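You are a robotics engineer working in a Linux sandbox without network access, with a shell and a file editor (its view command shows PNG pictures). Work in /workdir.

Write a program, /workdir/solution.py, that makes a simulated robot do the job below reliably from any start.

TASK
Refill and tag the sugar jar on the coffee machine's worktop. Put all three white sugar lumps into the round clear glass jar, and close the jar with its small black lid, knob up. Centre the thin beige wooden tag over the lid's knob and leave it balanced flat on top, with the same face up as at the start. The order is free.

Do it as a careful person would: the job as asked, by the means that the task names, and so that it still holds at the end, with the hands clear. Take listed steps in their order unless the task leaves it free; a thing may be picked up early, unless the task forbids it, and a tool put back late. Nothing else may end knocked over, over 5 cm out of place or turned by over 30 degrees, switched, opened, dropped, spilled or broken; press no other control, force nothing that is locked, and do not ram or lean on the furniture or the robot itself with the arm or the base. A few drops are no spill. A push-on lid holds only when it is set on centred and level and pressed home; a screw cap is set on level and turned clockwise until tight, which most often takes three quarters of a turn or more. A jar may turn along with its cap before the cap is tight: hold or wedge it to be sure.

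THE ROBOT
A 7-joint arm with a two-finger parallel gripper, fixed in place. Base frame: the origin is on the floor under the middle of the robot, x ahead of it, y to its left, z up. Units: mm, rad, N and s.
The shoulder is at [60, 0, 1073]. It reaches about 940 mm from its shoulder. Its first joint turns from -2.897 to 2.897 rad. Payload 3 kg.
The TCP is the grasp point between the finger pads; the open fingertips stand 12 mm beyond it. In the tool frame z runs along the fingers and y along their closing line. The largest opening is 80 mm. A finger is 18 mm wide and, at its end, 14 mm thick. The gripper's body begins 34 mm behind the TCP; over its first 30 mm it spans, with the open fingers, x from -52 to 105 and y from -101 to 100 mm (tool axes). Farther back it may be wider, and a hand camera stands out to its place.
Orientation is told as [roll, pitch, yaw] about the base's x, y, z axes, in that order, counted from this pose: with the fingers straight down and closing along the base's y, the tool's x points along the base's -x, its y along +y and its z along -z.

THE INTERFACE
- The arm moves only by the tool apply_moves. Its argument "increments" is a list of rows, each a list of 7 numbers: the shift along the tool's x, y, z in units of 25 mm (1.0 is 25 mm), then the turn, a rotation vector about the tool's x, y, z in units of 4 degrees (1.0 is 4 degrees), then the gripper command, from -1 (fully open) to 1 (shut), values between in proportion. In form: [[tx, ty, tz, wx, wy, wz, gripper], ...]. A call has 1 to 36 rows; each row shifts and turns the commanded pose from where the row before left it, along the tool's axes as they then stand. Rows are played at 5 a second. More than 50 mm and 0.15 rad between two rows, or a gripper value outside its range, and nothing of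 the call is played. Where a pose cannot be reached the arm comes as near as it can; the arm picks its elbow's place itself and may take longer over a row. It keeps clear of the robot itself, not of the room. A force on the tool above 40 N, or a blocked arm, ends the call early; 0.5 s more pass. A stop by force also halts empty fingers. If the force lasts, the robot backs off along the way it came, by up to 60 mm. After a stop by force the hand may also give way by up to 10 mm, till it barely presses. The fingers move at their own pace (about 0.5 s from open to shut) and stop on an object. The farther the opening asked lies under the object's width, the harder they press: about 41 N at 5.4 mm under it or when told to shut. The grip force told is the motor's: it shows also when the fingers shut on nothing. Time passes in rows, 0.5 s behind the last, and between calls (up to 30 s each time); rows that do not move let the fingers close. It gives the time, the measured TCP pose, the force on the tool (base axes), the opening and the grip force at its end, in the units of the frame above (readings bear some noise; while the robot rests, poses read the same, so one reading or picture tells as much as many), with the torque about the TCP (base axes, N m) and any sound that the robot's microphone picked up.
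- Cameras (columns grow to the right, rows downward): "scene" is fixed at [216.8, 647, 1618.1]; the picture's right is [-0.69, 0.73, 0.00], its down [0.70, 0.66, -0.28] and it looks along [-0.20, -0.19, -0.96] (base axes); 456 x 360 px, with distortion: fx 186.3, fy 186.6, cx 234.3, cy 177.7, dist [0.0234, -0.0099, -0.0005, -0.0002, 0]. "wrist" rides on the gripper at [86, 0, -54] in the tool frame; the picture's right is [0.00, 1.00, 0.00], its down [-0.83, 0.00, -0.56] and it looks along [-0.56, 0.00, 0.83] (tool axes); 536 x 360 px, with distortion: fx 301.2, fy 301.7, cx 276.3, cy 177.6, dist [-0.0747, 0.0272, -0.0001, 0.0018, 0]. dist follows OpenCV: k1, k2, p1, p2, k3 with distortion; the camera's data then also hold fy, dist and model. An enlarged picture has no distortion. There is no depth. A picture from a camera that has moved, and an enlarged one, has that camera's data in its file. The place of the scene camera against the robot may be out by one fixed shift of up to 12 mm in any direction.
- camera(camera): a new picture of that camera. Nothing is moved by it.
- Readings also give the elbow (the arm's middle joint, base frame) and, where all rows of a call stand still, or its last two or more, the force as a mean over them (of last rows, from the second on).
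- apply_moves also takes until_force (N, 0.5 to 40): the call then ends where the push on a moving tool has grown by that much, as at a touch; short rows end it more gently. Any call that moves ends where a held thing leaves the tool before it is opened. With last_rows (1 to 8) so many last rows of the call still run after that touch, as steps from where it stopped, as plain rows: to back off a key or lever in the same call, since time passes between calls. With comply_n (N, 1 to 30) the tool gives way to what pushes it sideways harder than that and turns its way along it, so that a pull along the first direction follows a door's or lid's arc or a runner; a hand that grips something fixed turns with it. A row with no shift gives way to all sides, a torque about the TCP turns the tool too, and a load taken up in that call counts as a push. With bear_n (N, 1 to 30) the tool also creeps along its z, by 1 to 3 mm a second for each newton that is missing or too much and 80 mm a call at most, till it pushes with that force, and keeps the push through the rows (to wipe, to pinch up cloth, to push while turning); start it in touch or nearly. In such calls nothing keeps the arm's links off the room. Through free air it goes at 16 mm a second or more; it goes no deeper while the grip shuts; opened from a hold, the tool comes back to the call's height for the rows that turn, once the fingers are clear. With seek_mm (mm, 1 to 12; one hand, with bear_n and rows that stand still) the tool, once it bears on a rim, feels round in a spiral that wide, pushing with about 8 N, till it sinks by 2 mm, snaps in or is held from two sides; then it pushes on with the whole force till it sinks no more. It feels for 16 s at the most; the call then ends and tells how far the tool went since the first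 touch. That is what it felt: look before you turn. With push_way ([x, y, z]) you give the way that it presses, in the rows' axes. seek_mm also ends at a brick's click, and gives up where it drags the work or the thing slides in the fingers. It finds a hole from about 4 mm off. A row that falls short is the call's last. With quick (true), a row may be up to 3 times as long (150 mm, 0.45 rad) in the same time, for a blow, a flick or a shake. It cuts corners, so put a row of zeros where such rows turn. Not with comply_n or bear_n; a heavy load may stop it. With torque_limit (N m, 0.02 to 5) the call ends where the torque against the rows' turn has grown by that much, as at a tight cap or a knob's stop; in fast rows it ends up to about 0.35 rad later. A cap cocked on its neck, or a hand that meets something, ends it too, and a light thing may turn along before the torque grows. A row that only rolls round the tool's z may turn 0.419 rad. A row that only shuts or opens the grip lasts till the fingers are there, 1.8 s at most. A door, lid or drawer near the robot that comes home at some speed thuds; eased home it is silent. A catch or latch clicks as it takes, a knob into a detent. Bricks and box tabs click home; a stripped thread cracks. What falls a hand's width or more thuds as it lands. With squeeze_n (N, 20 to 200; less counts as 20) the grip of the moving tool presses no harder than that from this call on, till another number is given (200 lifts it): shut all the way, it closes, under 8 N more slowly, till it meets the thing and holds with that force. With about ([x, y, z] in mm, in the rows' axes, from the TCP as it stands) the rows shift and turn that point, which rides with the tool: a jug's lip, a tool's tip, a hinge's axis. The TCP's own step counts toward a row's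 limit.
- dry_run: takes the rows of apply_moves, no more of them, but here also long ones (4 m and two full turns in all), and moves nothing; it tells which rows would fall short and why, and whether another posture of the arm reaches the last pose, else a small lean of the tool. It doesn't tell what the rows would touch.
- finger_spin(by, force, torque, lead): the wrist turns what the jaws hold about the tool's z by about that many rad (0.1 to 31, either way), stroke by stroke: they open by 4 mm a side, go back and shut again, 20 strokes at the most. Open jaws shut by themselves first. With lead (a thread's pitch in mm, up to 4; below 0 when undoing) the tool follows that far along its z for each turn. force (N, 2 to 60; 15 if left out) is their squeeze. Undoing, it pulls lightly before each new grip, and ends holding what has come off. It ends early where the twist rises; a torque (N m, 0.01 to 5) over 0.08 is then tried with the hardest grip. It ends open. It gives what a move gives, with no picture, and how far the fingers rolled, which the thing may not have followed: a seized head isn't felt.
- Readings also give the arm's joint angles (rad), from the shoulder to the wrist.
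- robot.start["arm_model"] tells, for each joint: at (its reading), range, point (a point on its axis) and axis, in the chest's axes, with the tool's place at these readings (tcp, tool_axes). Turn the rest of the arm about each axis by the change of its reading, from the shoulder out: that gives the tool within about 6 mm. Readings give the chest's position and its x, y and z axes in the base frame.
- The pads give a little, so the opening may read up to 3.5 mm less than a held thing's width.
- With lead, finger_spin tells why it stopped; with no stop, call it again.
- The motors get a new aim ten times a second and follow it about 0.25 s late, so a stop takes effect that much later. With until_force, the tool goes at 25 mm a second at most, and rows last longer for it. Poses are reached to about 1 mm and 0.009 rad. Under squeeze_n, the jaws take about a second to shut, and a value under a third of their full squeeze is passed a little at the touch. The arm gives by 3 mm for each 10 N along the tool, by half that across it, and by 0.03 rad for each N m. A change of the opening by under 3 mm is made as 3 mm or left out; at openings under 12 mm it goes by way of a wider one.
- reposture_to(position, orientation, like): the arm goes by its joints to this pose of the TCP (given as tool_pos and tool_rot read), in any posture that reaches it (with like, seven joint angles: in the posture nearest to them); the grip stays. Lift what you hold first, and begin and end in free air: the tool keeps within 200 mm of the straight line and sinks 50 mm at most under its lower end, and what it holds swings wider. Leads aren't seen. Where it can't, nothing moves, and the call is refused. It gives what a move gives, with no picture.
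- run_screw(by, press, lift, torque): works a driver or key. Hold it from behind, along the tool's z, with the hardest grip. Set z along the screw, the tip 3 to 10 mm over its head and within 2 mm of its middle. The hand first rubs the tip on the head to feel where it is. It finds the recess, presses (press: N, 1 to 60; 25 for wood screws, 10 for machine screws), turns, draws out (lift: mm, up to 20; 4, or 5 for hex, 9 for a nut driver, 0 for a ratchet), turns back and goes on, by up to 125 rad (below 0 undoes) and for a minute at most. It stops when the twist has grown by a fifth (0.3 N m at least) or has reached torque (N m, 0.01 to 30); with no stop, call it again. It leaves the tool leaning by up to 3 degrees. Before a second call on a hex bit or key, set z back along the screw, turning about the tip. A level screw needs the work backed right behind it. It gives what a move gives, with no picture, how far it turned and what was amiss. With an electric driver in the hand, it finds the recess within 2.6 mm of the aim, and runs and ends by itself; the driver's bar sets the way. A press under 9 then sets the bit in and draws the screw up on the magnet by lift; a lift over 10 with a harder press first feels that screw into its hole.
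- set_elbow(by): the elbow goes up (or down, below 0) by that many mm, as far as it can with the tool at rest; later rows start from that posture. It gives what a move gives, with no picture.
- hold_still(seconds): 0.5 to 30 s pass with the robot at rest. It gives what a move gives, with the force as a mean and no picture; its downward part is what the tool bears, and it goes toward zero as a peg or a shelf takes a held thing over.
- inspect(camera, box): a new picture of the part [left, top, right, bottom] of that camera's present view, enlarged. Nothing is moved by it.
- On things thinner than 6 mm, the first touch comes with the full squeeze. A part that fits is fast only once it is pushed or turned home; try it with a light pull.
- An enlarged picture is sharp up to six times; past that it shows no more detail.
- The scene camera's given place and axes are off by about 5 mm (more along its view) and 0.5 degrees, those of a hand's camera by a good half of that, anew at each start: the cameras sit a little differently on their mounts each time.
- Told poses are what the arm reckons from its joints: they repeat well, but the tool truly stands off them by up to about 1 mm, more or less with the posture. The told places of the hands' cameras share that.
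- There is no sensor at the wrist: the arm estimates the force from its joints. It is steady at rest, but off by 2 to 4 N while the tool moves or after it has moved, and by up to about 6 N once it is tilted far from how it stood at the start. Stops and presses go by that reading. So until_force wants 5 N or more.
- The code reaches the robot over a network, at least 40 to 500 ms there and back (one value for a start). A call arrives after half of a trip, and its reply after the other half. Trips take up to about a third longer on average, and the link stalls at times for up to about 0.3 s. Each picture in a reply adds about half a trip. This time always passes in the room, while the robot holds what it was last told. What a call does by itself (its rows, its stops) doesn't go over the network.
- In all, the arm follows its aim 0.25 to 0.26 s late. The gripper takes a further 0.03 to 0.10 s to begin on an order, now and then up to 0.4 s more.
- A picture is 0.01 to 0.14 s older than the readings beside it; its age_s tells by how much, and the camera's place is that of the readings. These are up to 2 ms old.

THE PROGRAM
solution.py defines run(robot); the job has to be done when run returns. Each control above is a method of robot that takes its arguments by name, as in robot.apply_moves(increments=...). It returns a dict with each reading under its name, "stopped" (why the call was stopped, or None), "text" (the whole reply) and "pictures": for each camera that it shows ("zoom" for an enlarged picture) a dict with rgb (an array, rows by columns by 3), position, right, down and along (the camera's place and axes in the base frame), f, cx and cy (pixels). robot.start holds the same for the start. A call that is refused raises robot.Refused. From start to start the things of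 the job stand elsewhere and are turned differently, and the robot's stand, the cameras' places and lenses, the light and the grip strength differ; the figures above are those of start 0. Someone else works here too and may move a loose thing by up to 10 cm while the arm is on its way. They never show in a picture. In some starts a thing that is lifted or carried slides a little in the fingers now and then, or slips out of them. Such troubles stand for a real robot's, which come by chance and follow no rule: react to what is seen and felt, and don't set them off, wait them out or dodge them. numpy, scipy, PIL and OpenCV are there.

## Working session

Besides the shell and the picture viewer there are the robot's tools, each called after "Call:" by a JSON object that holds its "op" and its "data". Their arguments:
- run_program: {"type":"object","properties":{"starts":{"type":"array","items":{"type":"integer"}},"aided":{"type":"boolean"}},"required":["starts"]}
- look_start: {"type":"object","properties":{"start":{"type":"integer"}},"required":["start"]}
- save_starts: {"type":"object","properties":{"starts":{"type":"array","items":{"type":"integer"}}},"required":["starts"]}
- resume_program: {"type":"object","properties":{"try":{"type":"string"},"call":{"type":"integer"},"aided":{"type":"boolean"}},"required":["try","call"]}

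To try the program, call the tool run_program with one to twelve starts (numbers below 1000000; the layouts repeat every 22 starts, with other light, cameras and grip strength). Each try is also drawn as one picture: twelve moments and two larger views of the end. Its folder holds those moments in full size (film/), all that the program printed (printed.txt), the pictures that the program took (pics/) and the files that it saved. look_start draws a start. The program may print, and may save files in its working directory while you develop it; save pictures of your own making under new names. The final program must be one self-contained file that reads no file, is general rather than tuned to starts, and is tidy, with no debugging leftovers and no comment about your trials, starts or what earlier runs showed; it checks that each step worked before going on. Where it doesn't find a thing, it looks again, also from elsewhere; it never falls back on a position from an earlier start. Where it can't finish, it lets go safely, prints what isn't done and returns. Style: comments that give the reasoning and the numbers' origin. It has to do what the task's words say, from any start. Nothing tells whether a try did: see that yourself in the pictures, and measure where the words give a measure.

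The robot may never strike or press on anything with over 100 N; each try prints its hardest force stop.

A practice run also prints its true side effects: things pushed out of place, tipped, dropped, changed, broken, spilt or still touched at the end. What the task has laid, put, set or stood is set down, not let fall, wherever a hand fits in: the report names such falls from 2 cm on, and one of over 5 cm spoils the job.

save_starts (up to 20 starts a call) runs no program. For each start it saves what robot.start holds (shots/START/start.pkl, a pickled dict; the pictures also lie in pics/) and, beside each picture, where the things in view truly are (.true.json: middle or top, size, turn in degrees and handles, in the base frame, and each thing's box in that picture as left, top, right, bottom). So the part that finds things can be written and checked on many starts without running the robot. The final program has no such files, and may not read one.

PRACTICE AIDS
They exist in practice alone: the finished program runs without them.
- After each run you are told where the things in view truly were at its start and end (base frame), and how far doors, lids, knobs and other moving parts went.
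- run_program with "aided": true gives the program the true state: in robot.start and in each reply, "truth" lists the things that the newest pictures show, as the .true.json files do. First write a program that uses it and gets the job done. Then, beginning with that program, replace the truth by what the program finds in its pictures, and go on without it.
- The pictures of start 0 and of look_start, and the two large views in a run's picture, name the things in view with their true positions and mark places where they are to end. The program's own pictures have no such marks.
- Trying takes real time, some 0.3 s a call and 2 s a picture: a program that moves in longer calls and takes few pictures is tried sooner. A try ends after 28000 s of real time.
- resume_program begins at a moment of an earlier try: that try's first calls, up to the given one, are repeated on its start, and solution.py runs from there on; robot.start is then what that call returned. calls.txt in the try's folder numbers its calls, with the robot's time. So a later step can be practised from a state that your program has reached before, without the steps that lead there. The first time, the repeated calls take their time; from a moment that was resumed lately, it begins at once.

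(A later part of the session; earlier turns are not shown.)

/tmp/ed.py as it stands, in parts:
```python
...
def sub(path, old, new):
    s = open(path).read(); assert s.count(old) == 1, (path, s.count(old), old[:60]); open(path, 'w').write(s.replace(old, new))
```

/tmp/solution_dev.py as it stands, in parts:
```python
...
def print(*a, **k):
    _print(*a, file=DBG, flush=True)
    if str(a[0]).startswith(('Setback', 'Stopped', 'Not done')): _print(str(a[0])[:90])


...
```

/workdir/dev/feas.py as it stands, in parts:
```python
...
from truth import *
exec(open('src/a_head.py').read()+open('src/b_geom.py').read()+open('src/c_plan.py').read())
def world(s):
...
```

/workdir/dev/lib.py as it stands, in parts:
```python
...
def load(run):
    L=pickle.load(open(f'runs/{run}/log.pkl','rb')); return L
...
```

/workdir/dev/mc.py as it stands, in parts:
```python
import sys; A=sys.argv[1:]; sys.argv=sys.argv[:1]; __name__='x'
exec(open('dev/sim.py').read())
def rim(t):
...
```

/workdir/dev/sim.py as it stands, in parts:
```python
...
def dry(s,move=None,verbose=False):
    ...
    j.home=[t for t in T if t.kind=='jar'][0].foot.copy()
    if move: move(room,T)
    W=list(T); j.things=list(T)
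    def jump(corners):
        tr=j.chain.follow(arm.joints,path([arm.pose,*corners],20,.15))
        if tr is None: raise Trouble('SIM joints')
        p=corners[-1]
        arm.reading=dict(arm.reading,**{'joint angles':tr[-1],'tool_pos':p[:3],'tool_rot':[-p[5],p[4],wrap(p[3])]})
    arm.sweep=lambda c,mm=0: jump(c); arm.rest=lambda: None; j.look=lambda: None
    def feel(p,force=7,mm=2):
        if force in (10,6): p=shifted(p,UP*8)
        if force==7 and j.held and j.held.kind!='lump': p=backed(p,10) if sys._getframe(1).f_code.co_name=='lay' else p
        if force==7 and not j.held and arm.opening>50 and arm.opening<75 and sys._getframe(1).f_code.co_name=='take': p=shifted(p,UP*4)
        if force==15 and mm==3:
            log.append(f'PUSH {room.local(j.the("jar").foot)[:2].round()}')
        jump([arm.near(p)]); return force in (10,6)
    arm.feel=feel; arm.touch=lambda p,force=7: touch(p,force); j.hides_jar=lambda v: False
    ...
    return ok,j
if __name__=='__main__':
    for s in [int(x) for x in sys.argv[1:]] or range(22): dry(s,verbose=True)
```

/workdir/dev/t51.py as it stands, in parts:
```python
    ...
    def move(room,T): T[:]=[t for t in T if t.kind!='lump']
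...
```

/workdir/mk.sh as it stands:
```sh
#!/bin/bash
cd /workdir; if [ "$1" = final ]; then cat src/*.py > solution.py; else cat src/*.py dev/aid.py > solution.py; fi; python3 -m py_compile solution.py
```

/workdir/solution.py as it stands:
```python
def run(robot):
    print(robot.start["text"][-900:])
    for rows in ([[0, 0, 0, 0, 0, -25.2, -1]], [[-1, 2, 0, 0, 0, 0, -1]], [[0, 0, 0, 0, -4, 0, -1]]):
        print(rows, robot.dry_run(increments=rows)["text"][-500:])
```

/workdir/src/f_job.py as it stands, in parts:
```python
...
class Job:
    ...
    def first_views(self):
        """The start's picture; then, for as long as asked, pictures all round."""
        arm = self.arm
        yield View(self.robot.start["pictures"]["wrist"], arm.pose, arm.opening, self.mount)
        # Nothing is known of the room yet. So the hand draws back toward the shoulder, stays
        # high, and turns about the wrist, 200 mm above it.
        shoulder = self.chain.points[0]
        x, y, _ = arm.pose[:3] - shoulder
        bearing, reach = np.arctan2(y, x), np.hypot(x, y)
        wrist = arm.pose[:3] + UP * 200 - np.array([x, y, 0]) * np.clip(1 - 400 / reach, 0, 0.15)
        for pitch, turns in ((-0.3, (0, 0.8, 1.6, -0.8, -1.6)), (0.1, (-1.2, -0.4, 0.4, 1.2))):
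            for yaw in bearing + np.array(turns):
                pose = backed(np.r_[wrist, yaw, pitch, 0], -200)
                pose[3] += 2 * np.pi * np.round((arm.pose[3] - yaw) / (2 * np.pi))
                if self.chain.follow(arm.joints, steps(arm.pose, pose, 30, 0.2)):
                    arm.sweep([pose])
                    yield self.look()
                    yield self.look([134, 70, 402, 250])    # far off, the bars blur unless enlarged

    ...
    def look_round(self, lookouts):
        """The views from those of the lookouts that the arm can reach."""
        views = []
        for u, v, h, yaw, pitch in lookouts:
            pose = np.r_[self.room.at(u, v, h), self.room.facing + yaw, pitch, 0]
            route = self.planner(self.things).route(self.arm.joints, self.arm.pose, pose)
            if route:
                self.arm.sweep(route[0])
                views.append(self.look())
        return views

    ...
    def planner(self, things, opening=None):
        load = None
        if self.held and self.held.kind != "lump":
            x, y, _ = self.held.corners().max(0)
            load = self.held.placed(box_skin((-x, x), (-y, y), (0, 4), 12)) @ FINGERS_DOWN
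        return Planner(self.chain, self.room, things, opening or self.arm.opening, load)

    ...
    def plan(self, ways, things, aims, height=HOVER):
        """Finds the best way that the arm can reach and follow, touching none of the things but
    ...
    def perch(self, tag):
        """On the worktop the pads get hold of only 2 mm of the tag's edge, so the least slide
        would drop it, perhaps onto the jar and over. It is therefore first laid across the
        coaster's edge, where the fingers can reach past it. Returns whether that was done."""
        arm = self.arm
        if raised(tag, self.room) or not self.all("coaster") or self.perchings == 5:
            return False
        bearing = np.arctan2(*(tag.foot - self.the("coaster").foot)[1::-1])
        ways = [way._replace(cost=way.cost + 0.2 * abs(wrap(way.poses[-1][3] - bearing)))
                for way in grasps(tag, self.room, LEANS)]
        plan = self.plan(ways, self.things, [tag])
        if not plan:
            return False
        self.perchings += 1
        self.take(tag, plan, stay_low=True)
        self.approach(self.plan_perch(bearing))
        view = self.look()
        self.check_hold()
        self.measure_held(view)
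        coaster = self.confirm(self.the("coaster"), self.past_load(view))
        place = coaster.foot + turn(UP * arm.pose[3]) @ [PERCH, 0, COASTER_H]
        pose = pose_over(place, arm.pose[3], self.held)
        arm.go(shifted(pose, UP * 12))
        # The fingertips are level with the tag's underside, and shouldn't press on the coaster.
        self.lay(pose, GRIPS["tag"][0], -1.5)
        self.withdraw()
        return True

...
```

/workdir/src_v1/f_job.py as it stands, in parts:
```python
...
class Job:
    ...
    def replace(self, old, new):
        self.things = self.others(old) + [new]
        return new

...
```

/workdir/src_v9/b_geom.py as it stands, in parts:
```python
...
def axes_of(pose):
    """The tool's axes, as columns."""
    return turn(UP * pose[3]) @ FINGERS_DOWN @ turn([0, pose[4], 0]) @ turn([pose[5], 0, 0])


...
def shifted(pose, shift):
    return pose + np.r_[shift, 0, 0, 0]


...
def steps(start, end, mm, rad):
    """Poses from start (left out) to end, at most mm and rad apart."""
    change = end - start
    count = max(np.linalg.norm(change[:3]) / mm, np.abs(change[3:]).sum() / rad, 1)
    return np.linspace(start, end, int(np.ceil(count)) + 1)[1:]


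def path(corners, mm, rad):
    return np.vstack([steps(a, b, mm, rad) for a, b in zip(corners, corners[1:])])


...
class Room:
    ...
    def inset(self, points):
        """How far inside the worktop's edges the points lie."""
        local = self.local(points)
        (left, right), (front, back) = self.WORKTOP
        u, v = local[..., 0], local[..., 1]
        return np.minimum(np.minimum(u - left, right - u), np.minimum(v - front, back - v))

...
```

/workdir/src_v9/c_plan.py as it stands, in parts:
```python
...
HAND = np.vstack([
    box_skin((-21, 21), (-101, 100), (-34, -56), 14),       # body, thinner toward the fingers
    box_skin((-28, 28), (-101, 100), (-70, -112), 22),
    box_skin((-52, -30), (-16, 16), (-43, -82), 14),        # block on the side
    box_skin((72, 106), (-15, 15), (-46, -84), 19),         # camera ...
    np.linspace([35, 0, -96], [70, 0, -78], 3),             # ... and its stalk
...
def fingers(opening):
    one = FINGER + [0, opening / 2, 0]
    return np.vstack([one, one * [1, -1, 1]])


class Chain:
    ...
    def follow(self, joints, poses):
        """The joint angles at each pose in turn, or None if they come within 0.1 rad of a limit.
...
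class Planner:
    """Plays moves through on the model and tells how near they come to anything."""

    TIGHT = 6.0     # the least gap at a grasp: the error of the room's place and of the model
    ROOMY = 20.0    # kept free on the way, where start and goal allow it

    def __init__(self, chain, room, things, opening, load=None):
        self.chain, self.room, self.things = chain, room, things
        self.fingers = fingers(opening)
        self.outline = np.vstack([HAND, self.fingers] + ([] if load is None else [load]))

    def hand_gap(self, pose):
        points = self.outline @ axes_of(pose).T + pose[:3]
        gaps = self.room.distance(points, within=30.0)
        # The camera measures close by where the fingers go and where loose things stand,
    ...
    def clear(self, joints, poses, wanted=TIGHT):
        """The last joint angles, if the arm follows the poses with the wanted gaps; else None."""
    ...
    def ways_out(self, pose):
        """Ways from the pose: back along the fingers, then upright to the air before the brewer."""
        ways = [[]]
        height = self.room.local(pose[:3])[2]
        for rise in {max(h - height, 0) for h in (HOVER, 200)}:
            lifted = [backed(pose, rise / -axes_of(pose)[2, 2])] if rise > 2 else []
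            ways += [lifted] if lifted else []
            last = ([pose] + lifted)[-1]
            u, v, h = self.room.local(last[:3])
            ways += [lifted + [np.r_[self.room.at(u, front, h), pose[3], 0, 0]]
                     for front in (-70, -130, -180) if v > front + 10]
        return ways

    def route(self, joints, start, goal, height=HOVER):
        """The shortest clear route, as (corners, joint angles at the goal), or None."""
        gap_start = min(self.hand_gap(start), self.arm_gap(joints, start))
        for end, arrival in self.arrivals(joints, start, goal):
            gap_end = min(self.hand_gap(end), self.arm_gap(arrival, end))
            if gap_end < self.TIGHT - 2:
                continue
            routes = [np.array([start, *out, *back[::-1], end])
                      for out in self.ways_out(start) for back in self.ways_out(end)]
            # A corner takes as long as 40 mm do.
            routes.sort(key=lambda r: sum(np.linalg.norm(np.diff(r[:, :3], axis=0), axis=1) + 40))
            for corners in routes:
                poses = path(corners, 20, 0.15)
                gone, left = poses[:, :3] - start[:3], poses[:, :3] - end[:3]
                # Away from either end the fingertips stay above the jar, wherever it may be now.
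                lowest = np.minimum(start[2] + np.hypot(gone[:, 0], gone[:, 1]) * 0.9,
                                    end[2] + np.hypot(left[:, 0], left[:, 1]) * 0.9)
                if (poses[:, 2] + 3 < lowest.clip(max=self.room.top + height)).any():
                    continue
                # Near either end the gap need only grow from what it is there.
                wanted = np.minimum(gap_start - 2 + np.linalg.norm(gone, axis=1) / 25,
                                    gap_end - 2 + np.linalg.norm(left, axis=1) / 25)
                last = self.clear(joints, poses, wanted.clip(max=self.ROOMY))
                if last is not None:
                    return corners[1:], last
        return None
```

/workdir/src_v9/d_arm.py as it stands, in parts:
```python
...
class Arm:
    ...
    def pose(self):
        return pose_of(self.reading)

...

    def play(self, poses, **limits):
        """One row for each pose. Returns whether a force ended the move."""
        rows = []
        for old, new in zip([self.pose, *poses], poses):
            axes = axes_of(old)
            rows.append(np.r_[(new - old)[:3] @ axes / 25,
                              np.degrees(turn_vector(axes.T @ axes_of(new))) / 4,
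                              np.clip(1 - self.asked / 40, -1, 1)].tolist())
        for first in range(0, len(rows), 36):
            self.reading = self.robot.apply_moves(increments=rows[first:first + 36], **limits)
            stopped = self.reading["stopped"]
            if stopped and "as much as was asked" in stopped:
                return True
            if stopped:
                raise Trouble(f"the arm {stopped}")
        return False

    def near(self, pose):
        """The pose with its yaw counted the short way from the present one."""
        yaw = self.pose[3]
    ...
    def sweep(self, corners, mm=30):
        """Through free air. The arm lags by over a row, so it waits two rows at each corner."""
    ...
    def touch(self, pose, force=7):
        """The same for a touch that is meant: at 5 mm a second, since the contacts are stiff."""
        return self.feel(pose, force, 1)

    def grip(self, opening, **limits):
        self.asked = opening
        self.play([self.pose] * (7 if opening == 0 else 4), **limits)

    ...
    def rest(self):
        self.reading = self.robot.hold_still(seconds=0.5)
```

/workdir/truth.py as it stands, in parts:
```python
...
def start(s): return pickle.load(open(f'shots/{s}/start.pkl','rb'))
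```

```bash
cd /workdir && cat > dev/callof.py <<'E'
# usage: callof.py RUN PICTURE [n] -> the calls from that picture on
import sys,glob
run,pic=sys.argv[1:3]; n=int(sys.argv[3]) if len(sys.argv)>3 else 9
P=sorted({f.split('/')[-1][:3] for f in glob.glob(f'runs/{run}/pics/*.png')})[1:]
C=open(f'runs/{run}/calls.txt').read().split('\n'); I=[i for i,c in enumerate(C) if 'camera' in c or 'inspect' in c]
i=I[P.index(pic)]; print(' | '.join(C[i:i+n]))
E
python3 dev/callof.py 036_start133 237; python3 dev/callof.py 036_start141 251;  python3 dev/callof.py 036_start141 463 10
python3 - <<'E'
import cv2,glob,json
f=sorted(glob.glob('/workdir/runs/036_start139/film/*.png'))
a=cv2.imread(f[0]); b=cv2.imread('/workdir/shots/139/pics/000_scene.png')
b=cv2.resize(b,None,fx=420/b.shape[0],fy=420/b.shape[0]); a=cv2.resize(a,None,fx=420/a.shape[0],fy=420/a.shape[0])
cv2.imwrite('/tmp/o.png',cv2.hconcat([a,b]))
import pickle
for s in [139,0,1,2,3,4,5,6,7,8,9]:
    S=pickle.load(open(f'/workdir/shots/{s}/start.pkl','rb')); print(s,S['pictures']['scene']['position'],S['elbow'],end='; ')
E
```

```text
204 389.2 s camera | 205 390.4 s apply_moves | 206 391.5 s hold_still | 207 392.3 s apply_moves | 208 393.4 s hold_still | 209 395.1 s apply_moves | 210 396.2 s hold_still | 211 399.6 s apply_moves | 212 402.0 s apply_moves
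215 402.9 s camera | 216 404.0 s apply_moves | 217 405.0 s hold_still | 218 405.8 s apply_moves | 219 406.8 s hold_still | 220 408.4 s apply_moves | 221 409.4 s hold_still | 222 410.2 s apply_moves | 223 411.2 s hold_still
415 776.4 s camera | 416 777.5 s apply_moves | 417 778.6 s hold_still | 418 779.3 s apply_moves | 419 780.4 s hold_still | 420 781.9 s apply_moves | 421 783.0 s hold_still | 422 783.7 s apply_moves | 423 784.7 s hold_still | 424 788.0 s apply_moves
139 [ 219.8 -487.6 1623.6] [-19.0, -91.0, 1375.9]; 0 [ 216.8  647.  1618.1] [56.0, 59.0, 1394.1]; 1 [  56.8  647.8 1619.1] [35.0, -50.1, 1395.1]; 2 [ 225.6  486.7 1467.2] [86.0, 20.2, 1398.3]; 3 [  61.2  650.7 1622.2] [53.0, -1.2, 1400.0]; 4 [  48.1 -635.4 1627.8] [17.1, -34.9, 1395.0]; 5 [ 399.7  497.4 1617.7] [25.0, -41.1, 1395.0]; 6 [  62.8 -493.1 1627.5] [-24.1, -20.2, 1388.1]; 7 [  57.5 -640.5 1623.2] [-73.1, -46.1, 1368.0]; 8 [ 399.7 -484.9 1469.3] [13.1, -88.9, 1383.9]; 9 [ 215.7 -635.1 1472.1] [31.9, -7.0, 1397.8]; 
```

View /tmp/o.png

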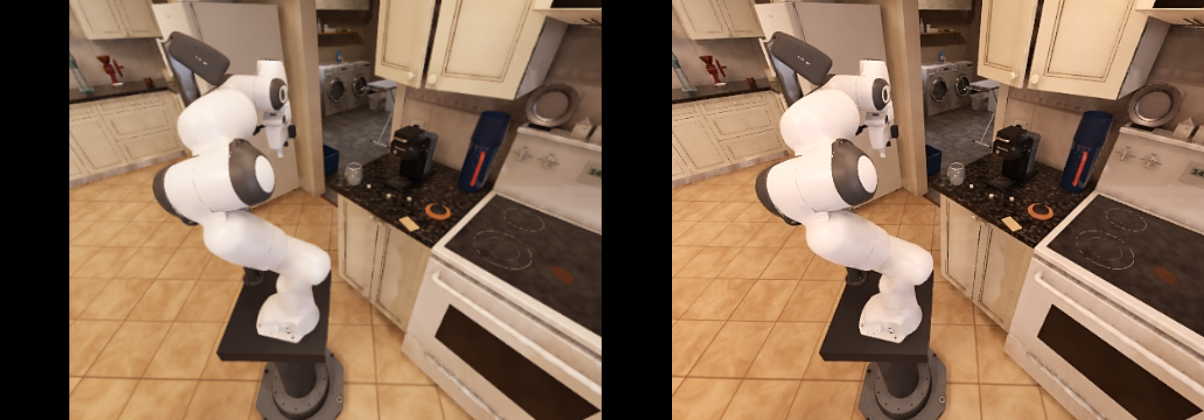

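```bash
cd /workdir && cat > dev/gripexp.py <<'E'
import sys
body='''
def run(robot):
    S = %s
    arm = Arm(robot)
    print(robot.dry_run(increments=[[0, 0, -1, 0, 0, 0, 0]])["text"][-200:])
    def where(tag):
        arm.rest(); T = robot.camera(camera="wrist")["truth"]; T = T["things"] if isinstance(T, dict) else T
        t = [t for t in T if "tag" in t["name"]]
        print(tag, t and ((t[0]["centre"] - arm.pose[:3]) @ axes_of(arm.pose)).round(1).tolist(), t and t[0]["tilt"], arm.opening, arm.reading["gripper_force"], end=" | ")
    low = arm.pose
    try:
        for k in range(4):
            arm.grip(0, squeeze_n=S); where("grip")
            high = shifted(low, UP * 135)
            arm.sweep([shifted(low, UP * 30), high], 15); where("up")
            arm.sweep([shifted(high, [-140, 60, 0]), high], 15); where("moved")
            arm.sweep([shifted(low, UP * 25)], 15); where("down")
            arm.touch(low); arm.grip(56); arm.touch(low); print()
    except Trouble as e:
        print("LOST", str(e)[:60])
''' % sys.argv[1]
open('solution.py','w').write(''.join(open(f'src/{f}.py').read() for f in ('a_head','b_geom','d_arm'))+body)
E
python3 dev/gripexp.py 20
```

```text
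(no output)
```

Call:
{"op": "resume_program", "data": {"try": "036_start133", "call": 211, "aided": true}}

```text
start 133: the program ran to its end; ended at 406 s after 5 calls; force stops 0; side effects: none; picture: runs/039_start133/film.png
truly, at the start (base frame, mm): sugar lump middle [173.0, 700.0, 921.0], turned -77.0 degrees; sugar lump jar middle [204.0, 599.0, 962.0], turned -176.0 degrees; sugar lump middle [298.0, 659.0, 921.0], turned 64.0 degrees; sugar lump middle [321.0, 451.0, 921.0], turned -120.0 degrees; sugar jar lid middle [573.0, 346.0, 941.0], turned -45.0 degrees; wooden jar tag middle [408.0, 405.0, 917.0], turned 86.0 degrees; brew button middle [383.0, 552.0, 1114.0], slid to -0.0 (shut 0.0, open 3.0); brewer pod lid middle [440.0, 581.0, 1190.0], turned to -0.0 degrees (shut 0.0, open 85.0)
truly, at the end (base frame, mm): sugar lump jar middle [205.0, 599.0, 962.0], turned -177.0 degrees; sugar jar lid middle [204.0, 598.0, 1022.0], turned -41.0 degrees; wooden jar tag middle [519.0, 383.0, 923.0], turned 134.0 degrees; cork coaster middle [573.0, 347.0, 919.0], turned -45.0 degrees; brewer cup size dial middle [515.0, 546.0, 1119.0], turned to 0.0 degrees (shut 0.0, open 90.0); brew button middle [383.0, 552.0, 1114.0], slid to -0.0 (shut 0.0, open 3.0); pod coffee brewer middle [502.0, 643.0, 1043.0], turned -45.0 degrees; brewer pod lid middle [440.0, 581.0, 1190.0], turned to -0.0 degrees (shut 0.0, open 85.0); water pitcher middle [785.0, 540.0, 1100.0], turned -25.0 degrees; brewer water tank middle [571.0, 713.0, 1033.0], turned -45.0 degrees
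truly, parts that move: brew button slides from 0 (shut) to 3 (open) mm: -0 at the start, -0 to -0 on the way, -0 at the end; brewer pod lid turns from 0 (shut) to 85 (open) degrees: -0 at the start, -0 to -0 on the way, -0 at the end; brewer cup size dial turns from 0 (shut) to 90 (open) degrees: 0 at the start, 0 to 0 on the way, 0 at the end; coffee corner cupboard right door turns from 0 (shut) to 100 (open) degrees: 0 at the start, 0 to 0 on the way, 0 at the end
every row is in reach
grip [14.7, 0.4, 2.7] 0 47.2 18.9 | LOST the arm stopped in row 10: the held thing left the tool; the
```

```bash
cd /workdir && python3 dev/gripexp.py 200
```

```text
(no output)
```

Call:
{"op": "resume_program", "data": {"try": "036_start133", "call": 211, "aided": true}}

```text
start 133: the program ran to its end; ended at 407 s after 5 calls; force stops 0; side effects: none; picture: runs/040_start133/film.png
truly, at the start (base frame, mm): sugar lump middle [173.0, 700.0, 921.0], turned -77.0 degrees; sugar lump jar middle [204.0, 599.0, 962.0], turned -176.0 degrees; sugar lump middle [298.0, 659.0, 921.0], turned 64.0 degrees; sugar lump middle [321.0, 451.0, 921.0], turned -120.0 degrees; sugar jar lid middle [573.0, 346.0, 941.0], turned -45.0 degrees; wooden jar tag middle [408.0, 405.0, 917.0], turned 86.0 degrees; brew button middle [383.0, 552.0, 1114.0], slid to -0.0 (shut 0.0, open 3.0); brewer pod lid middle [440.0, 581.0, 1190.0], turned to -0.0 degrees (shut 0.0, open 85.0)
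truly, at the end (base frame, mm): sugar lump jar middle [205.0, 599.0, 962.0], turned -177.0 degrees; sugar jar lid middle [204.0, 598.0, 1022.0], turned -41.0 degrees; wooden jar tag middle [545.0, 358.0, 925.0], turned 160.0 degrees; cork coaster middle [573.0, 346.0, 919.0], turned -45.0 degrees; brewer cup size dial middle [515.0, 546.0, 1119.0], turned to 0.0 degrees (shut 0.0, open 90.0); brew button middle [383.0, 552.0, 1114.0], slid to -0.0 (shut 0.0, open 3.0); brewer pod lid middle [440.0, 581.0, 1190.0], turned to -0.0 degrees (shut 0.0, open 85.0); pod coffee brewer middle [502.0, 643.0, 1043.0], turned -45.0 degrees; water pitcher middle [785.0, 540.0, 1100.0], turned -25.0 degrees; brewer water tank middle [571.0, 713.0, 1033.0], turned -45.0 degrees
truly, parts that move: brew button slides from 0 (shut) to 3 (open) mm: -0 at the start, -0 to -0 on the way, -0 at the end; brewer pod lid turns from 0 (shut) to 85 (open) degrees: -0 at the start, -0 to -0 on the way, -0 at the end; brewer cup size dial turns from 0 (shut) to 90 (open) degrees: 0 at the start, 0 to 0 on the way, 0 at the end
every row is in reach
grip [14.8, 0.3, 2.8] 0 46.9 28.5 | LOST the arm stopped in row 13: the held thing left the tool; the
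```

```bash
cd /workdir && cat > dev/gripexp.py <<'E'
import sys
body='''
def run(robot):
    S = %s
    arm = Arm(robot)
    def where(tag):
        T = robot.camera(camera="wrist")["truth"]; T = T["things"] if isinstance(T, dict) else T
        t = [t for t in T if "tag" in t["name"]]
        print(tag, t and ((t[0]["centre"] - arm.pose[:3]) @ axes_of(arm.pose)).round(1).tolist(), t and t[0]["tilt"], arm.opening, arm.reading["gripper_force"], end=" | ")
    low = arm.pose
    try:
        arm.grip(0, squeeze_n=S); where("grip")
        for h in range(15, 140, 15):
            arm.play([shifted(low, UP * h)]); where(h)
        high = arm.pose
        for k in list(range(1, 6)) + list(range(4, -1, -1)):
            arm.play([shifted(high, np.array([-14, 6, 0]) * 2 * k - [7, 0, 0]), shifted(high, np.array([-14, 6, 0]) * 2 * k)]); where(f"s{k}")
    except Trouble as e:
        print("LOST", str(e)[:60])
''' % sys.argv[1]
open('solution.py','w').write(''.join(open(f'src/{f}.py').read() for f in ('a_head','b_geom','d_arm'))+body)
E
python3 dev/gripexp.py 200
```

```text
(no output)
```

Call:
{"op": "resume_program", "data": {"try": "036_start133", "call": 211, "aided": true}}

```text
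start 133: the program ran to its end; ended at 423 s after 40 calls; force stops 0; side effects: wooden jar tag is still touched; picture: runs/041_start133/film.png
truly, at the start (base frame, mm): sugar lump middle [173.0, 700.0, 921.0], turned -77.0 degrees; sugar lump jar middle [204.0, 599.0, 962.0], turned -176.0 degrees; sugar lump middle [298.0, 659.0, 921.0], turned 64.0 degrees; sugar lump middle [321.0, 451.0, 921.0], turned -120.0 degrees; sugar jar lid middle [573.0, 346.0, 941.0], turned -45.0 degrees; wooden jar tag middle [408.0, 405.0, 917.0], turned 86.0 degrees; brew button middle [383.0, 552.0, 1114.0], slid to -0.0 (shut 0.0, open 3.0); brewer pod lid middle [440.0, 581.0, 1190.0], turned to -0.0 degrees (shut 0.0, open 85.0)
truly, at the end (base frame, mm): sugar lump middle [204.0, 598.0, 927.0], turned 44.0 degrees; sugar lump jar middle [205.0, 599.0, 962.0], turned -177.0 degrees; sugar jar lid middle [204.0, 598.0, 1022.0], turned -41.0 degrees; wooden jar tag middle [528.0, 364.0, 1058.0], turned 160.0 degrees; cork coaster middle [573.0, 346.0, 919.0], turned -45.0 degrees; brewer cup size dial middle [464.0, 562.0, 1119.0], turned to 0.0 degrees (shut 0.0, open 90.0); pod coffee brewer middle [471.0, 660.0, 1043.0], turned -57.0 degrees; brewer pod lid middle [398.0, 611.0, 1190.0], turned to -0.0 degrees (shut 0.0, open 85.0); water pitcher middle [785.0, 540.0, 1100.0], turned -25.0 degrees; brewer water tank middle [553.0, 714.0, 1033.0], turned -57.0 degrees
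truly, parts that move: brew button slides from 0 (shut) to 3 (open) mm: -0 at the start, -0 to -0 on the way, -0 at the end; brewer pod lid turns from 0 (shut) to 85 (open) degrees: -0 at the start, -0 to -0 on the way, -0 at the end; brewer cup size dial turns from 0 (shut) to 90 (open) degrees: 0 at the start, 0 to 0 on the way, 0 at the end
grip [14.8, 0.2, 2.7] 0 46.9 29.0 | 15 [15.0, -0.0, 2.2] 0 46.9 28.8 | 30 [13.9, 0.4, 2.7] 0 46.9 29.2 | 45 [14.1, 0.2, 3.0] 1 47.9 0.2 | 60 [14.2, 0.2, 3.2] 1 46.9 28.9 | 75 [14.8, 0.3, 2.9] 1 46.9 29.4 | 90 [14.4, 0.3, 3.1] 1 46.9 28.9 | 105 [14.1, 0.4, 2.6] 1 46.9 29.1 | 120 [14.2, 0.2, 2.8] 1 46.9 28.8 | 135 [14.6, 0.6, 2.6] 1 46.9 28.8 | s1 [14.1, -0.1, 2.7] 1 46.9 29.2 | s2 [14.3, -0.2, 2.5] 1 46.9 29.3 | s3 [14.0, 0.1, 5.7] 6 46.9 28.7 | s4 [14.7, 0.3, 5.4] 5 46.9 28.8 | s5 [13.7, 0.6, 5.2] 5 46.9 28.7 | s4 [14.0, -0.3, 4.6] 5 46.9 28.9 | s3 [14.0, 0.6, 4.7] 5 46.9 28.8 | s2 [14.5, -0.3, 5.1] 5 46.9 29.2 | s1 [13.6, -0.2, 4.7] 5 46.9 28.5 | s0 [13.9, 0.5, 5.5] 5 46.9 28.7 |
```

```bash
cd /workdir && ./mk.sh final && cat > dev/edge.py <<'E'
import sys; L=[int(x) for x in sys.argv[1:]]; sys.argv=sys.argv[:1]
exec(open('dev/sim.py').read().split("if __name__")[0])
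ap=Job.approach; OUT=[]
def approach(self,plan):
    if plan and self.held:
        r=self.room; c=np.array([self.arm.pose,*plan[0]]); ins=r.inset(c[:,:3])
        OUT.append(f"{self.held.kind[:3]} {ins[0]:.0f}/{min(ins[1:-1],default=999):.0f}/{ins[-1]:.0f}".replace('999','-'))
    return ap(self,plan)
Job.approach=approach
for s in L:
    OUT.clear(); t=time.time(); ok,j=dry(s); print(s,ok,' '.join(OUT),f'{time.time()-t:.0f}s')
E
(python3 dev/edge.py 0 1 2 3 4 5 6 7 8 9 10 > /tmp/s1.txt & python3 dev/edge.py 11 12 13 14 15 16 17 18 19 20 21 > /tmp/s2.txt; wait); cat /tmp/s1.txt /tmp/s2.txt; cat dev/mc.py
```

```text
0 True lum 100/-/61 lum 164/60/61 lum 41/61/61 lid 85/60/61 tag 96/-/127 tag 133/10/61 4s
1 True lum -7/-/108 lum 64/-/108 lum 86/-/108 lid 85/60/108 tag 115/-/146 tag 140/10/110 4s
2 True lum 123/-/89 lum 88/60/89 lum 133/10/89 lid 85/60/89 tag 40/-/108 tag 121/10/89 4s
3 True lum 100/100/94 lum 65/-/94 lum 20/-/94 lid 85/85/94 tag 49/-/93 tag 104/10/108 3s
4 True lum 167/-/51 lum 84/-/51 lum 179/120/51 lid 85/85/51 tag 87/-/90 tag 96/10/65 4s
5 True lum 87/-/68 lum 46/-/68 lum 80/-/68 lid 85/85/68 tag 160/-/166 tag 144/10/82 4s
6 True lum 85/-/117 lum 17/-/117 lum 158/156/73 lid 85/10/73 tag 55/-/128 tag 133/10/73 23s
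7 True lum 93/91/99 lum 54/-/99 lum 166/60/99 lid 85/60/99 tag 27/-/91 tag 101/10/99 4s
8 True lum 61/-/135 lum 24/-/135 lum 108/60/135 lid 85/60/135 tag 107/60/135 tag 119/60/147 6s
9 True lum 29/44/44 lum 23/-/44 lum 68/44/44 lid 85/10/44 tag 78/-/96 tag 114/55/55 7s
10 True lum 109/60/94 lum 84/-/94 lum 67/-/94 lid 85/85/94 tag 45/-/94 tag 105/10/108 3s
11 True lum 12/-/62 lum 121/60/62 lum 22/-/62 lid 85/85/62 tag 62/-/97 tag 109/-/76 3s
12 True lum 148/-/49 lum 137/135/49 lum 29/-/49 lid 85/85/49 tag 102/-/174 tag 145/60/63 4s
13 True lum 92/92/111 lum 116/60/111 lum 99/95/111 lid 85/60/111 tag 36/-/105 tag 119/10/125 4s
14 True lum 20/18/47 lum 19/-/47 lum 68/-/47 lid 85/85/47 tag 102/-/132 tag 135/10/47 3s
15 True lum 112/108/113 lum 82/10/113 lum 68/60/113 lid 85/60/113 tag 62/-/116 tag 127/60/123 3s
16 True lum 20/-/56 lum 25/56/56 lum 62/56/56 lid 85/10/56 tag 51/-/95 tag 107/10/56 3s
17 True lum 121/-/57 lum 95/-/57 lum 34/-/57 lid 85/85/57 tag 95/-/167 tag 144/10/57 3s
18 True lum 43/-/97 lum 22/-/97 lum 33/-/97 lid 85/60/97 tag 19/60/147 tag 140/10/97 4s
19 True lum 121/60/67 lum 42/67/67 lum 63/67/67 lid 85/60/67 tag 38/-/139 tag 138/10/67 4s
20 True lum 129/60/43 lum 23/-/43 lum 118/-/43 lid 85/85/43 tag 32/-/96 tag 108/10/57 3s
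21 True lum 25/-/109 lum 151/10/109 lum 34/109/109 lid 85/60/109 tag 101/-/173 tag 145/10/103 8s
import sys; A=sys.argv[1:]; sys.argv=sys.argv[:1]; __name__='x'
exec(open('dev/sim.py').read())
def rim(t):
    if t.kind=='jar': return t.placed(circle(JAR_R,2))
    if t.kind=='lid': return t.placed(circle(LID_R,2))
    x,y,_=t.size/2; return t.placed(box_skin((-x,x),(-y,y),(2,2.1),8))
def free(room,t,T,gap):
    p=rim(t)
    return room.inset(p).min()>(gap-5) and room.distance(p).min()>gap and all(o.distance(p).min()>gap and t.distance(o.foot+UP*2)>0 for o in T)
def scenario(s,mode,kind,rng):
    """displace one thing; lumps are gone when lid or tag are concerned"""
    if mode=='lean':
        def move(room,T): T[:]=[t for t in T if t.kind!='lump']
        def late(room,j):
            c=j.the('coaster'); j.things=j.others(j.the('tag'))
            while True:
                a=turn(UP*(room.yaw+rng.uniform(-np.pi-.5,-1.2)))[:,0]; r=rng.uniform(20,100)
                yaw=np.arctan2(a[1],a[0])+rng.normal()*0.7
                t=Thing('tag',c.foot+a*r,turn(UP*yaw)); far=((t.placed(t.corners())-c.foot)@a).max()
                if r<55: t.foot[2]+=8
                elif c.distance(rim(t)).min()<0:
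                    s=8/(far-55); t=t.changed(UP*s*(far-r),np.cross(UP,a)*s)
                if room.inset(rim(t)).min()>0 and room.distance(rim(t)).min()>1: break
            j.things.append(t); move.info=f'r {r:.0f} bearing {np.degrees(wrap(np.arctan2(a[1],a[0])-room.yaw)):.0f} skew {np.degrees(wrap(yaw-np.arctan2(a[1],a[0]),np.pi)):.0f} tilt {np.degrees(t.tilt):.0f}'
        move.late=late; move.info=''; return move
    def move(room,T):
        jar=[t for t in T if t.kind=='jar'][0]
        if kind in('lid','tag'): T[:]=[t for t in T if t.kind!='lump']
        c=[t for t in T if t.kind==kind]; t=c[rng.integers(len(c))]; T.remove(t)
        if kind=='lump' and s==6: T[:]=[t for t in T if t.kind!='lump']
        for _ in range(999):
            a=turn(UP*rng.uniform(0,7))[:,0]
            if mode=='moved': n=t.changed(a*rng.uniform(40,100)); gap=10
            else: n=Thing(kind,jar.foot+a*rng.uniform(55,150),turn(UP*rng.uniform(0,7))); gap=1
            n.foot[2]=room.top
            if free(room,n,T,gap): break
        else: n=t
        T.append(n); move.info=f'{kind} at {room.local(n.foot)[:2].round()} yaw {np.degrees(wrap(n.yaw-room.yaw,np.pi)):.0f} jar {room.local(jar.foot)[:2].round()} base {room.local(np.array([60,0,915.]))[:2].round()}'
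    return move
if A:
  for case in A[2:]:
    mode,kind=case.split(':'); bad=n=0; t0=time.time()
    for k in range(*map(int,A[1].split(','))):
        s=k%22
        mv=scenario(s,mode,kind,np.random.default_rng(k))
        if A[0]=='direct': Job.plan_push=lambda *a: (_ for _ in ()).throw(Trouble('needs room'))
        import io,contextlib; f=io.StringIO()
        with contextlib.redirect_stdout(f): ok,j=dry(s,mv,verbose=True)
        n+=1; bad+=not ok
        if not ok or 'PUSH' in f.getvalue() or 'draw' in f.getvalue(): print('  ',k,mv.info,'|',f.getvalue().strip()[-90:],flush=True)
    print(case,bad,'of',n,f'{time.time()-t0:.0f}s',flush=True)
```

```bash
cd /workdir && cp -r src src_v10 && python3 - <<'E'
exec(open('/tmp/ed.py').read())
P='src/c_plan.py'
sub(P, '''    ROOMY = 20.0    # kept free on the way, where start and goal allow it
''', '''    ROOMY = 20.0    # kept free on the way, where start and goal allow it
    BRINK = 90.0    # what falls more than the tag's length from the worktop's edge stays on it
''')
sub(P, '''        self.fingers = fingers(opening)
        self.outline = np.vstack([HAND, self.fingers] + ([] if load is None else [load]))
''', '''        self.laden = load is not None
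        self.outline = np.vstack([HAND, fingers(opening)] + ([load] if self.laden else []))
''')
sub(P, '''for front in (-70, -130, -180) if v > front + 10]
        return ways
''', '''for front in (-70, -100, -130, -180) if v > front + 10]
        return ways

    def routes(self, start, end):
        """The corners of the routes to try, the best first."""
        def cost(corners):
            # A corner takes as long as 40 mm do.
            length = sum(np.linalg.norm(np.diff(corners[:, :3], axis=0), axis=1) + 40)
            if not self.laden:
                return length
            # A load may slip out, so it is worth a detour to carry it well over the worktop.
            insets = self.room.inset(path(corners, 20, 0.15)[:, :3])
            return length + 2 * (self.BRINK - insets).clip(0).sum()

        outs = self.ways_out(start)
        if self.laden:      # having turned first, the hand may pass nearer to the brewer
            outs += [[*out, np.r_[[start, *out][-1][:3], end[3], 0, 0]] for out in outs]
        return sorted((np.array([start, *out, *back[::-1], end])
                       for out in outs for back in self.ways_out(end)), key=cost)
''')
sub(P, '''        """The shortest clear route, as''', '''        """The best clear route, as''')
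sub(P, '''            routes = [np.array([start, *out, *back[::-1], end])
                      for out in self.ways_out(start) for back in self.ways_out(end)]
            # A corner takes as long as 40 mm do.
            routes.sort(key=lambda r: sum(np.linalg.norm(np.diff(r[:, :3], axis=0), axis=1) + 40))
            for corners in routes:
''', '''            for corners in self.routes(start, end):
''')
J='src/f_job.py'
sub(J, '''        load = None
        if self.held and self.held.kind != "lump":
''', '''        load = np.zeros((0, 3)) if self.held else None      # a lump lies within the fingers
        if self.held and self.held.kind != "lump":
''')
A='src/d_arm.py'
sub(A, '''    def play(self, poses, **limits):
        """One row for each pose. Returns whether a force ended the move."""
        rows = []
''', '''    def rows(self, poses):
        rows = []
''')
sub(A, '''                              np.clip(1 - self.asked / 40, -1, 1)].tolist())
''', '''                              np.clip(1 - self.asked / 40, -1, 1)].tolist())
        return rows

    def can_sweep(self, corners):
        """The robot's own body, such as its post, isn't in the model: the controller knows it."""
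        rows = self.rows(path([self.pose, *corners], 120, 0.5))[:36]
        return "would fall short" not in self.robot.dry_run(increments=rows)["text"]

    def play(self, poses, **limits):
        """One row for each pose. Returns whether a force ended the move."""
        rows = self.rows(poses)
''')
sub(J, '''                if self.chain.follow(arm.joints, steps(arm.pose, pose, 30, 0.2)):
''', '''                if (self.chain.follow(arm.joints, steps(arm.pose, pose, 30, 0.2))
                        and arm.can_sweep([pose])):
''')
sub(J, '''            if route:
                self.arm.sweep(route[0])
''', '''            if route and self.arm.can_sweep(route[0]):
                self.arm.sweep(route[0])
''')
sub(J, 'self.perchings == 5', 'self.perchings == self.TRIES')
sub('dev/sim.py', 'arm.rest=lambda: None;', 'arm.rest=lambda: None; arm.can_sweep=lambda c: True;')
E
grep -n "\.fingers" src/*.py dev/aid.py; awk 'length>100' src/*.py
(python3 dev/edge.py 0 1 2 3 4 5 6 7 8 9 10 > /tmp/s1.txt & python3 dev/edge.py 11 12 13 14 15 16 17 18 19 20 21 > /tmp/s2.txt; wait); cat /tmp/s1.txt /tmp/s2.txt | sed 's/lum [-0-9/]* //g'
```

```text
0 True lid 85/61/61 tag 96/-/127 tag 133/61/61 5s
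1 True lid 85/85/108 tag 115/-/146 tag 140/90/110 5s
2 True lid 85/85/89 tag 40/-/108 tag 121/89/89 5s
3 True lid 85/85/94 tag 49/-/93 tag 104/90/108 4s
4 True lid 85/85/51 tag 87/-/90 tag 96/96/65 6s
5 True lid 85/85/68 tag 160/-/166 tag 144/120/82 4s
6 True lid 85/85/117 tag 55/-/107 tag 120/90/130 37s
7 True lid 85/85/99 tag 27/-/91 tag 101/90/99 4s
8 True lid 85/60/135 tag 107/90/135 tag 119/90/147 8s
9 True lid 85/44/44 tag 78/-/96 tag 114/55/55 7s
10 True lid 85/85/94 tag 45/-/94 tag 105/90/108 4s
11 True lid 85/85/62 tag 62/-/97 tag 109/-/76 3s
12 True lid 85/85/49 tag 102/-/174 tag 145/120/63 3s
13 True lid 85/85/111 tag 36/-/105 tag 119/90/125 4s
14 True lid 85/85/47 tag 102/-/132 tag 135/120/47 3s
15 True lid 85/85/113 tag 62/-/116 tag 127/60/123 5s
16 True lid 85/56/56 tag 51/-/95 tag 107/56/56 4s
17 True lid 85/85/57 tag 95/-/167 tag 144/90/57 3s
18 True lid 85/85/97 tag 19/90/147 tag 140/90/97 3s
19 True lid 85/67/67 tag 38/-/139 tag 138/67/67 4s
20 True lid 85/85/43 tag 32/-/96 tag 108/108/57 3s
21 True lid 85/85/109 tag 101/-/173 tag 145/90/103 7s
```

```bash
cd /workdir && awk 'length>100' src/*.py; cat mk.sh; ./mk.sh final; wc -l solution.py; diff <(cat src_v10/*.py) <(cat src/*.py)
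```

```text
#!/bin/bash
cd /workdir; if [ "$1" = final ]; then cat src/*.py > solution.py; else cat src/*.py dev/aid.py > solution.py; fi; python3 -m py_compile solution.py
1917 solution.py
333a334
>     BRINK = 90.0    # what falls more than the tag's length from the worktop's edge stays on it
337,338c338,339
<         self.fingers = fingers(opening)
<         self.outline = np.vstack([HAND, self.fingers] + ([] if load is None else [load]))
---
>         self.laden = load is not None
>         self.outline = np.vstack([HAND, fingers(opening)] + ([load] if self.laden else []))
402c403
<                      for front in (-70, -130, -180) if v > front + 10]
---
>                      for front in (-70, -100, -130, -180) if v > front + 10]
404a406,422
>     def routes(self, start, end):
>         """The corners of the routes to try, the best first."""
>         def cost(corners):
>             # A corner takes as long as 40 mm do.
>             length = sum(np.linalg.norm(np.diff(corners[:, :3], axis=0), axis=1) + 40)
>             if not self.laden:
>                 return length
>             # A load may slip out, so it is worth a detour to carry it well over the worktop.
>             insets = self.room.inset(path(corners, 20, 0.15)[:, :3])
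>             return length + 2 * (self.BRINK - insets).clip(0).sum()
> 
>         outs = self.ways_out(start)
>         if self.laden:      # having turned first, the hand may pass nearer to the brewer
>             outs += [[*out, np.r_[[start, *out][-1][:3], end[3], 0, 0]] for out in outs]
>         return sorted((np.array([start, *out, *back[::-1], end])
>                        for out in outs for back in self.ways_out(end)), key=cost)
> 
406c424
<         """The shortest clear route, as (corners, joint angles at the goal), or None."""
---
>         """The best clear route, as (corners, joint angles at the goal), or None."""
412,416c430
<             routes = [np.array([start, *out, *back[::-1], end])
<                       for out in self.ways_out(start) for back in self.ways_out(end)]
<             # A corner takes as long as 40 mm do.
<             routes.sort(key=lambda r: sum(np.linalg.norm(np.diff(r[:, :3], axis=0), axis=1) + 40))
<             for corners in routes:
---
>             for corners in self.routes(start, end):
455,456c469
<     def play(self, poses, **limits):
<         """One row for each pose. Returns whether a force ended the move."""
---
>     def rows(self, poses):
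462a476,485
>         return rows
> 
>     def can_sweep(self, corners):
>         """The robot's own body, such as its post, isn't in the model: the controller knows it."""
>         rows = self.rows(path([self.pose, *corners], 120, 0.5))[:36]
>         return "would fall short" not in self.robot.dry_run(increments=rows)["text"]
> 
>     def play(self, poses, **limits):
>         """One row for each pose. Returns whether a force ended the move."""
>         rows = self.rows(poses)
1206c1229,1230
<                 if self.chain.follow(arm.joints, steps(arm.pose, pose, 30, 0.2)):
---
>                 if (self.chain.follow(arm.joints, steps(arm.pose, pose, 30, 0.2))
>                         and arm.can_sweep([pose])):
1234c1258
<             if route:
---
>             if route and self.arm.can_sweep(route[0]):
1381c1405
<         load = None
---
>         load = np.zeros((0, 3)) if self.held else None      # a lump lies within the fingers
1655c1679
<         if raised(tag, self.room) or not self.all("coaster") or self.perchings == 5:
---
>         if raised(tag, self.room) or not self.all("coaster") or self.perchings == self.TRIES:
```

Call:
{"op": "run_program", "data": {"starts": [139,141]}}

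```text
start 139: the program ran to its end; ended at 784 s after 458 calls; force stops 0; side effects: none; picture: runs/042_start139/film.png
truly, at the start (base frame, mm): sugar lump middle [341.0, 617.0, 921.0], turned -73.0 degrees; sugar lump jar middle [263.0, 675.0, 962.0], turned 24.0 degrees; sugar lump middle [531.0, 510.0, 921.0], turned 86.0 degrees; sugar lump middle [434.0, 532.0, 921.0], turned 94.0 degrees; sugar jar lid middle [643.0, 417.0, 941.0], turned -45.0 degrees; wooden jar tag middle [497.0, 332.0, 917.0], turned -64.0 degrees
truly, at the end (base frame, mm): sugar lump middle [282.0, 685.0, 929.0], turned -73.0 degrees; sugar lump jar middle [263.0, 674.0, 962.0], turned 26.0 degrees; sugar lump middle [269.0, 649.0, 929.0], turned -73.0 degrees; sugar lump middle [255.0, 677.0, 927.0], turned 140.0 degrees; sugar jar lid middle [263.0, 673.0, 1022.0], turned -43.0 degrees; wooden jar tag middle [262.0, 672.0, 1042.0], turned 45.0 degrees; brew button middle [453.0, 623.0, 1114.0], slid to -0.0 (shut 0.0, open 3.0); brewer pod lid middle [510.0, 652.0, 1190.0], turned to -0.0 degrees (shut 0.0, open 85.0); brewer cup size dial middle [585.0, 617.0, 1119.0], turned to 0.0 degrees (shut 0.0, open 90.0); pod coffee brewer middle [572.0, 714.0, 1043.0], turned -45.0 degrees
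truly, parts that move: brewer pod lid turns from 0 (shut) to 85 (open) degrees: -0 at the start, -0 to -0 on the way, -0 at the end; brewer cup size dial turns from 0 (shut) to 90 (open) degrees: 0 at the start, 0 to 0 on the way, 0 at the end; brew button slides from 0 (shut) to 3 (open) mm: -0 at the start, -0 to -0 on the way, -0 at the end; coffee corner cupboard left door turns from 0 (shut) to 100 (open) degrees: 0 at the start, 0 to 0 on the way, 0 at the end; range front left knob turns from 0 (shut) to 270 (open) degrees: 0 at the start, 0 to 0 on the way, 0 at the end; range back left knob turns from 0 (shut) to 270 (open) degrees: 0 at the start, 0 to 0 on the way, 0 at the end; coffee corner cupboard right door turns from 0 (shut) to 100 (open) degrees: 0 at the start, 0 to 0 on the way, 0 at the end
Setback: the tag is no longer where it was.
Setback: the arm stopped in row 15: the held thing left the tool; the commanded pose is now the measured one.
Setback: the arm stopped in row 10: the held thing left the tool; the commanded pose is now the measured one.
Setback: the arm stopped in row 15: the held thing left the tool; the commanded pose is now the measured one.

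start 141: the program ran to its end; ended at 520 s after 302 calls; force stops 0; side effects: none; picture: runs/042_start141/film.png
truly, at the start (base frame, mm): sugar lump middle [418.0, 407.0, 921.0], turned -74.0 degrees; sugar lump jar middle [332.0, 750.0, 962.0], turned -150.0 degrees; sugar lump middle [388.0, 446.0, 921.0], turned -21.0 degrees; sugar lump middle [610.0, 477.0, 921.0], turned -177.0 degrees; sugar jar lid middle [679.0, 382.0, 941.0], turned -45.0 degrees; wooden jar tag middle [565.0, 337.0, 917.0], turned 103.0 degrees
truly, at the end (base frame, mm): sugar lump middle [344.0, 743.0, 927.0], turned 82.0 degrees; sugar lump jar middle [331.0, 749.0, 962.0], turned -150.0 degrees; sugar lump middle [345.0, 762.0, 927.0], turned -45.0 degrees; sugar lump middle [307.0, 752.0, 927.0], turned -126.0 degrees; sugar jar lid middle [331.0, 748.0, 1022.0], turned -95.0 degrees; wooden jar tag middle [331.0, 748.0, 1042.0], turned 45.0 degrees; brew button middle [489.0, 588.0, 1114.0], slid to -0.0 (shut 0.0, open 3.0); brewer pod lid middle [546.0, 616.0, 1190.0], turned to -0.0 degrees (shut 0.0, open 85.0); brewer cup size dial middle [621.0, 581.0, 1119.0], turned to 0.0 degrees (shut 0.0, open 90.0); pod coffee brewer middle [608.0, 679.0, 1043.0], turned -45.0 degrees
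truly, parts that move: brewer pod lid turns from 0 (shut) to 85 (open) degrees: -0 at the start, -0 to -0 on the way, -0 at the end; brewer cup size dial turns from 0 (shut) to 90 (open) degrees: 0 at the start, 0 to 0 on the way, 0 at the end; brew button slides from 0 (shut) to 3 (open) mm: -0 at the start, -0 to -0 on the way, -0 at the end; range front left knob turns from 0 (shut) to 270 (open) degrees: 0 at the start, 0 to 0 on the way, 0 at the end; coffee corner cupboard right door turns from 0 (shut) to 100 (open) degrees: 0 at the start, 0 to 0 on the way, 0 at the end
Setback: the arm stopped in row 30: the held thing left the tool; the commanded pose is now the measured one.
Setback: the arm stopped in row 5: the held thing left the tool; the commanded pose is now the measured one.
```

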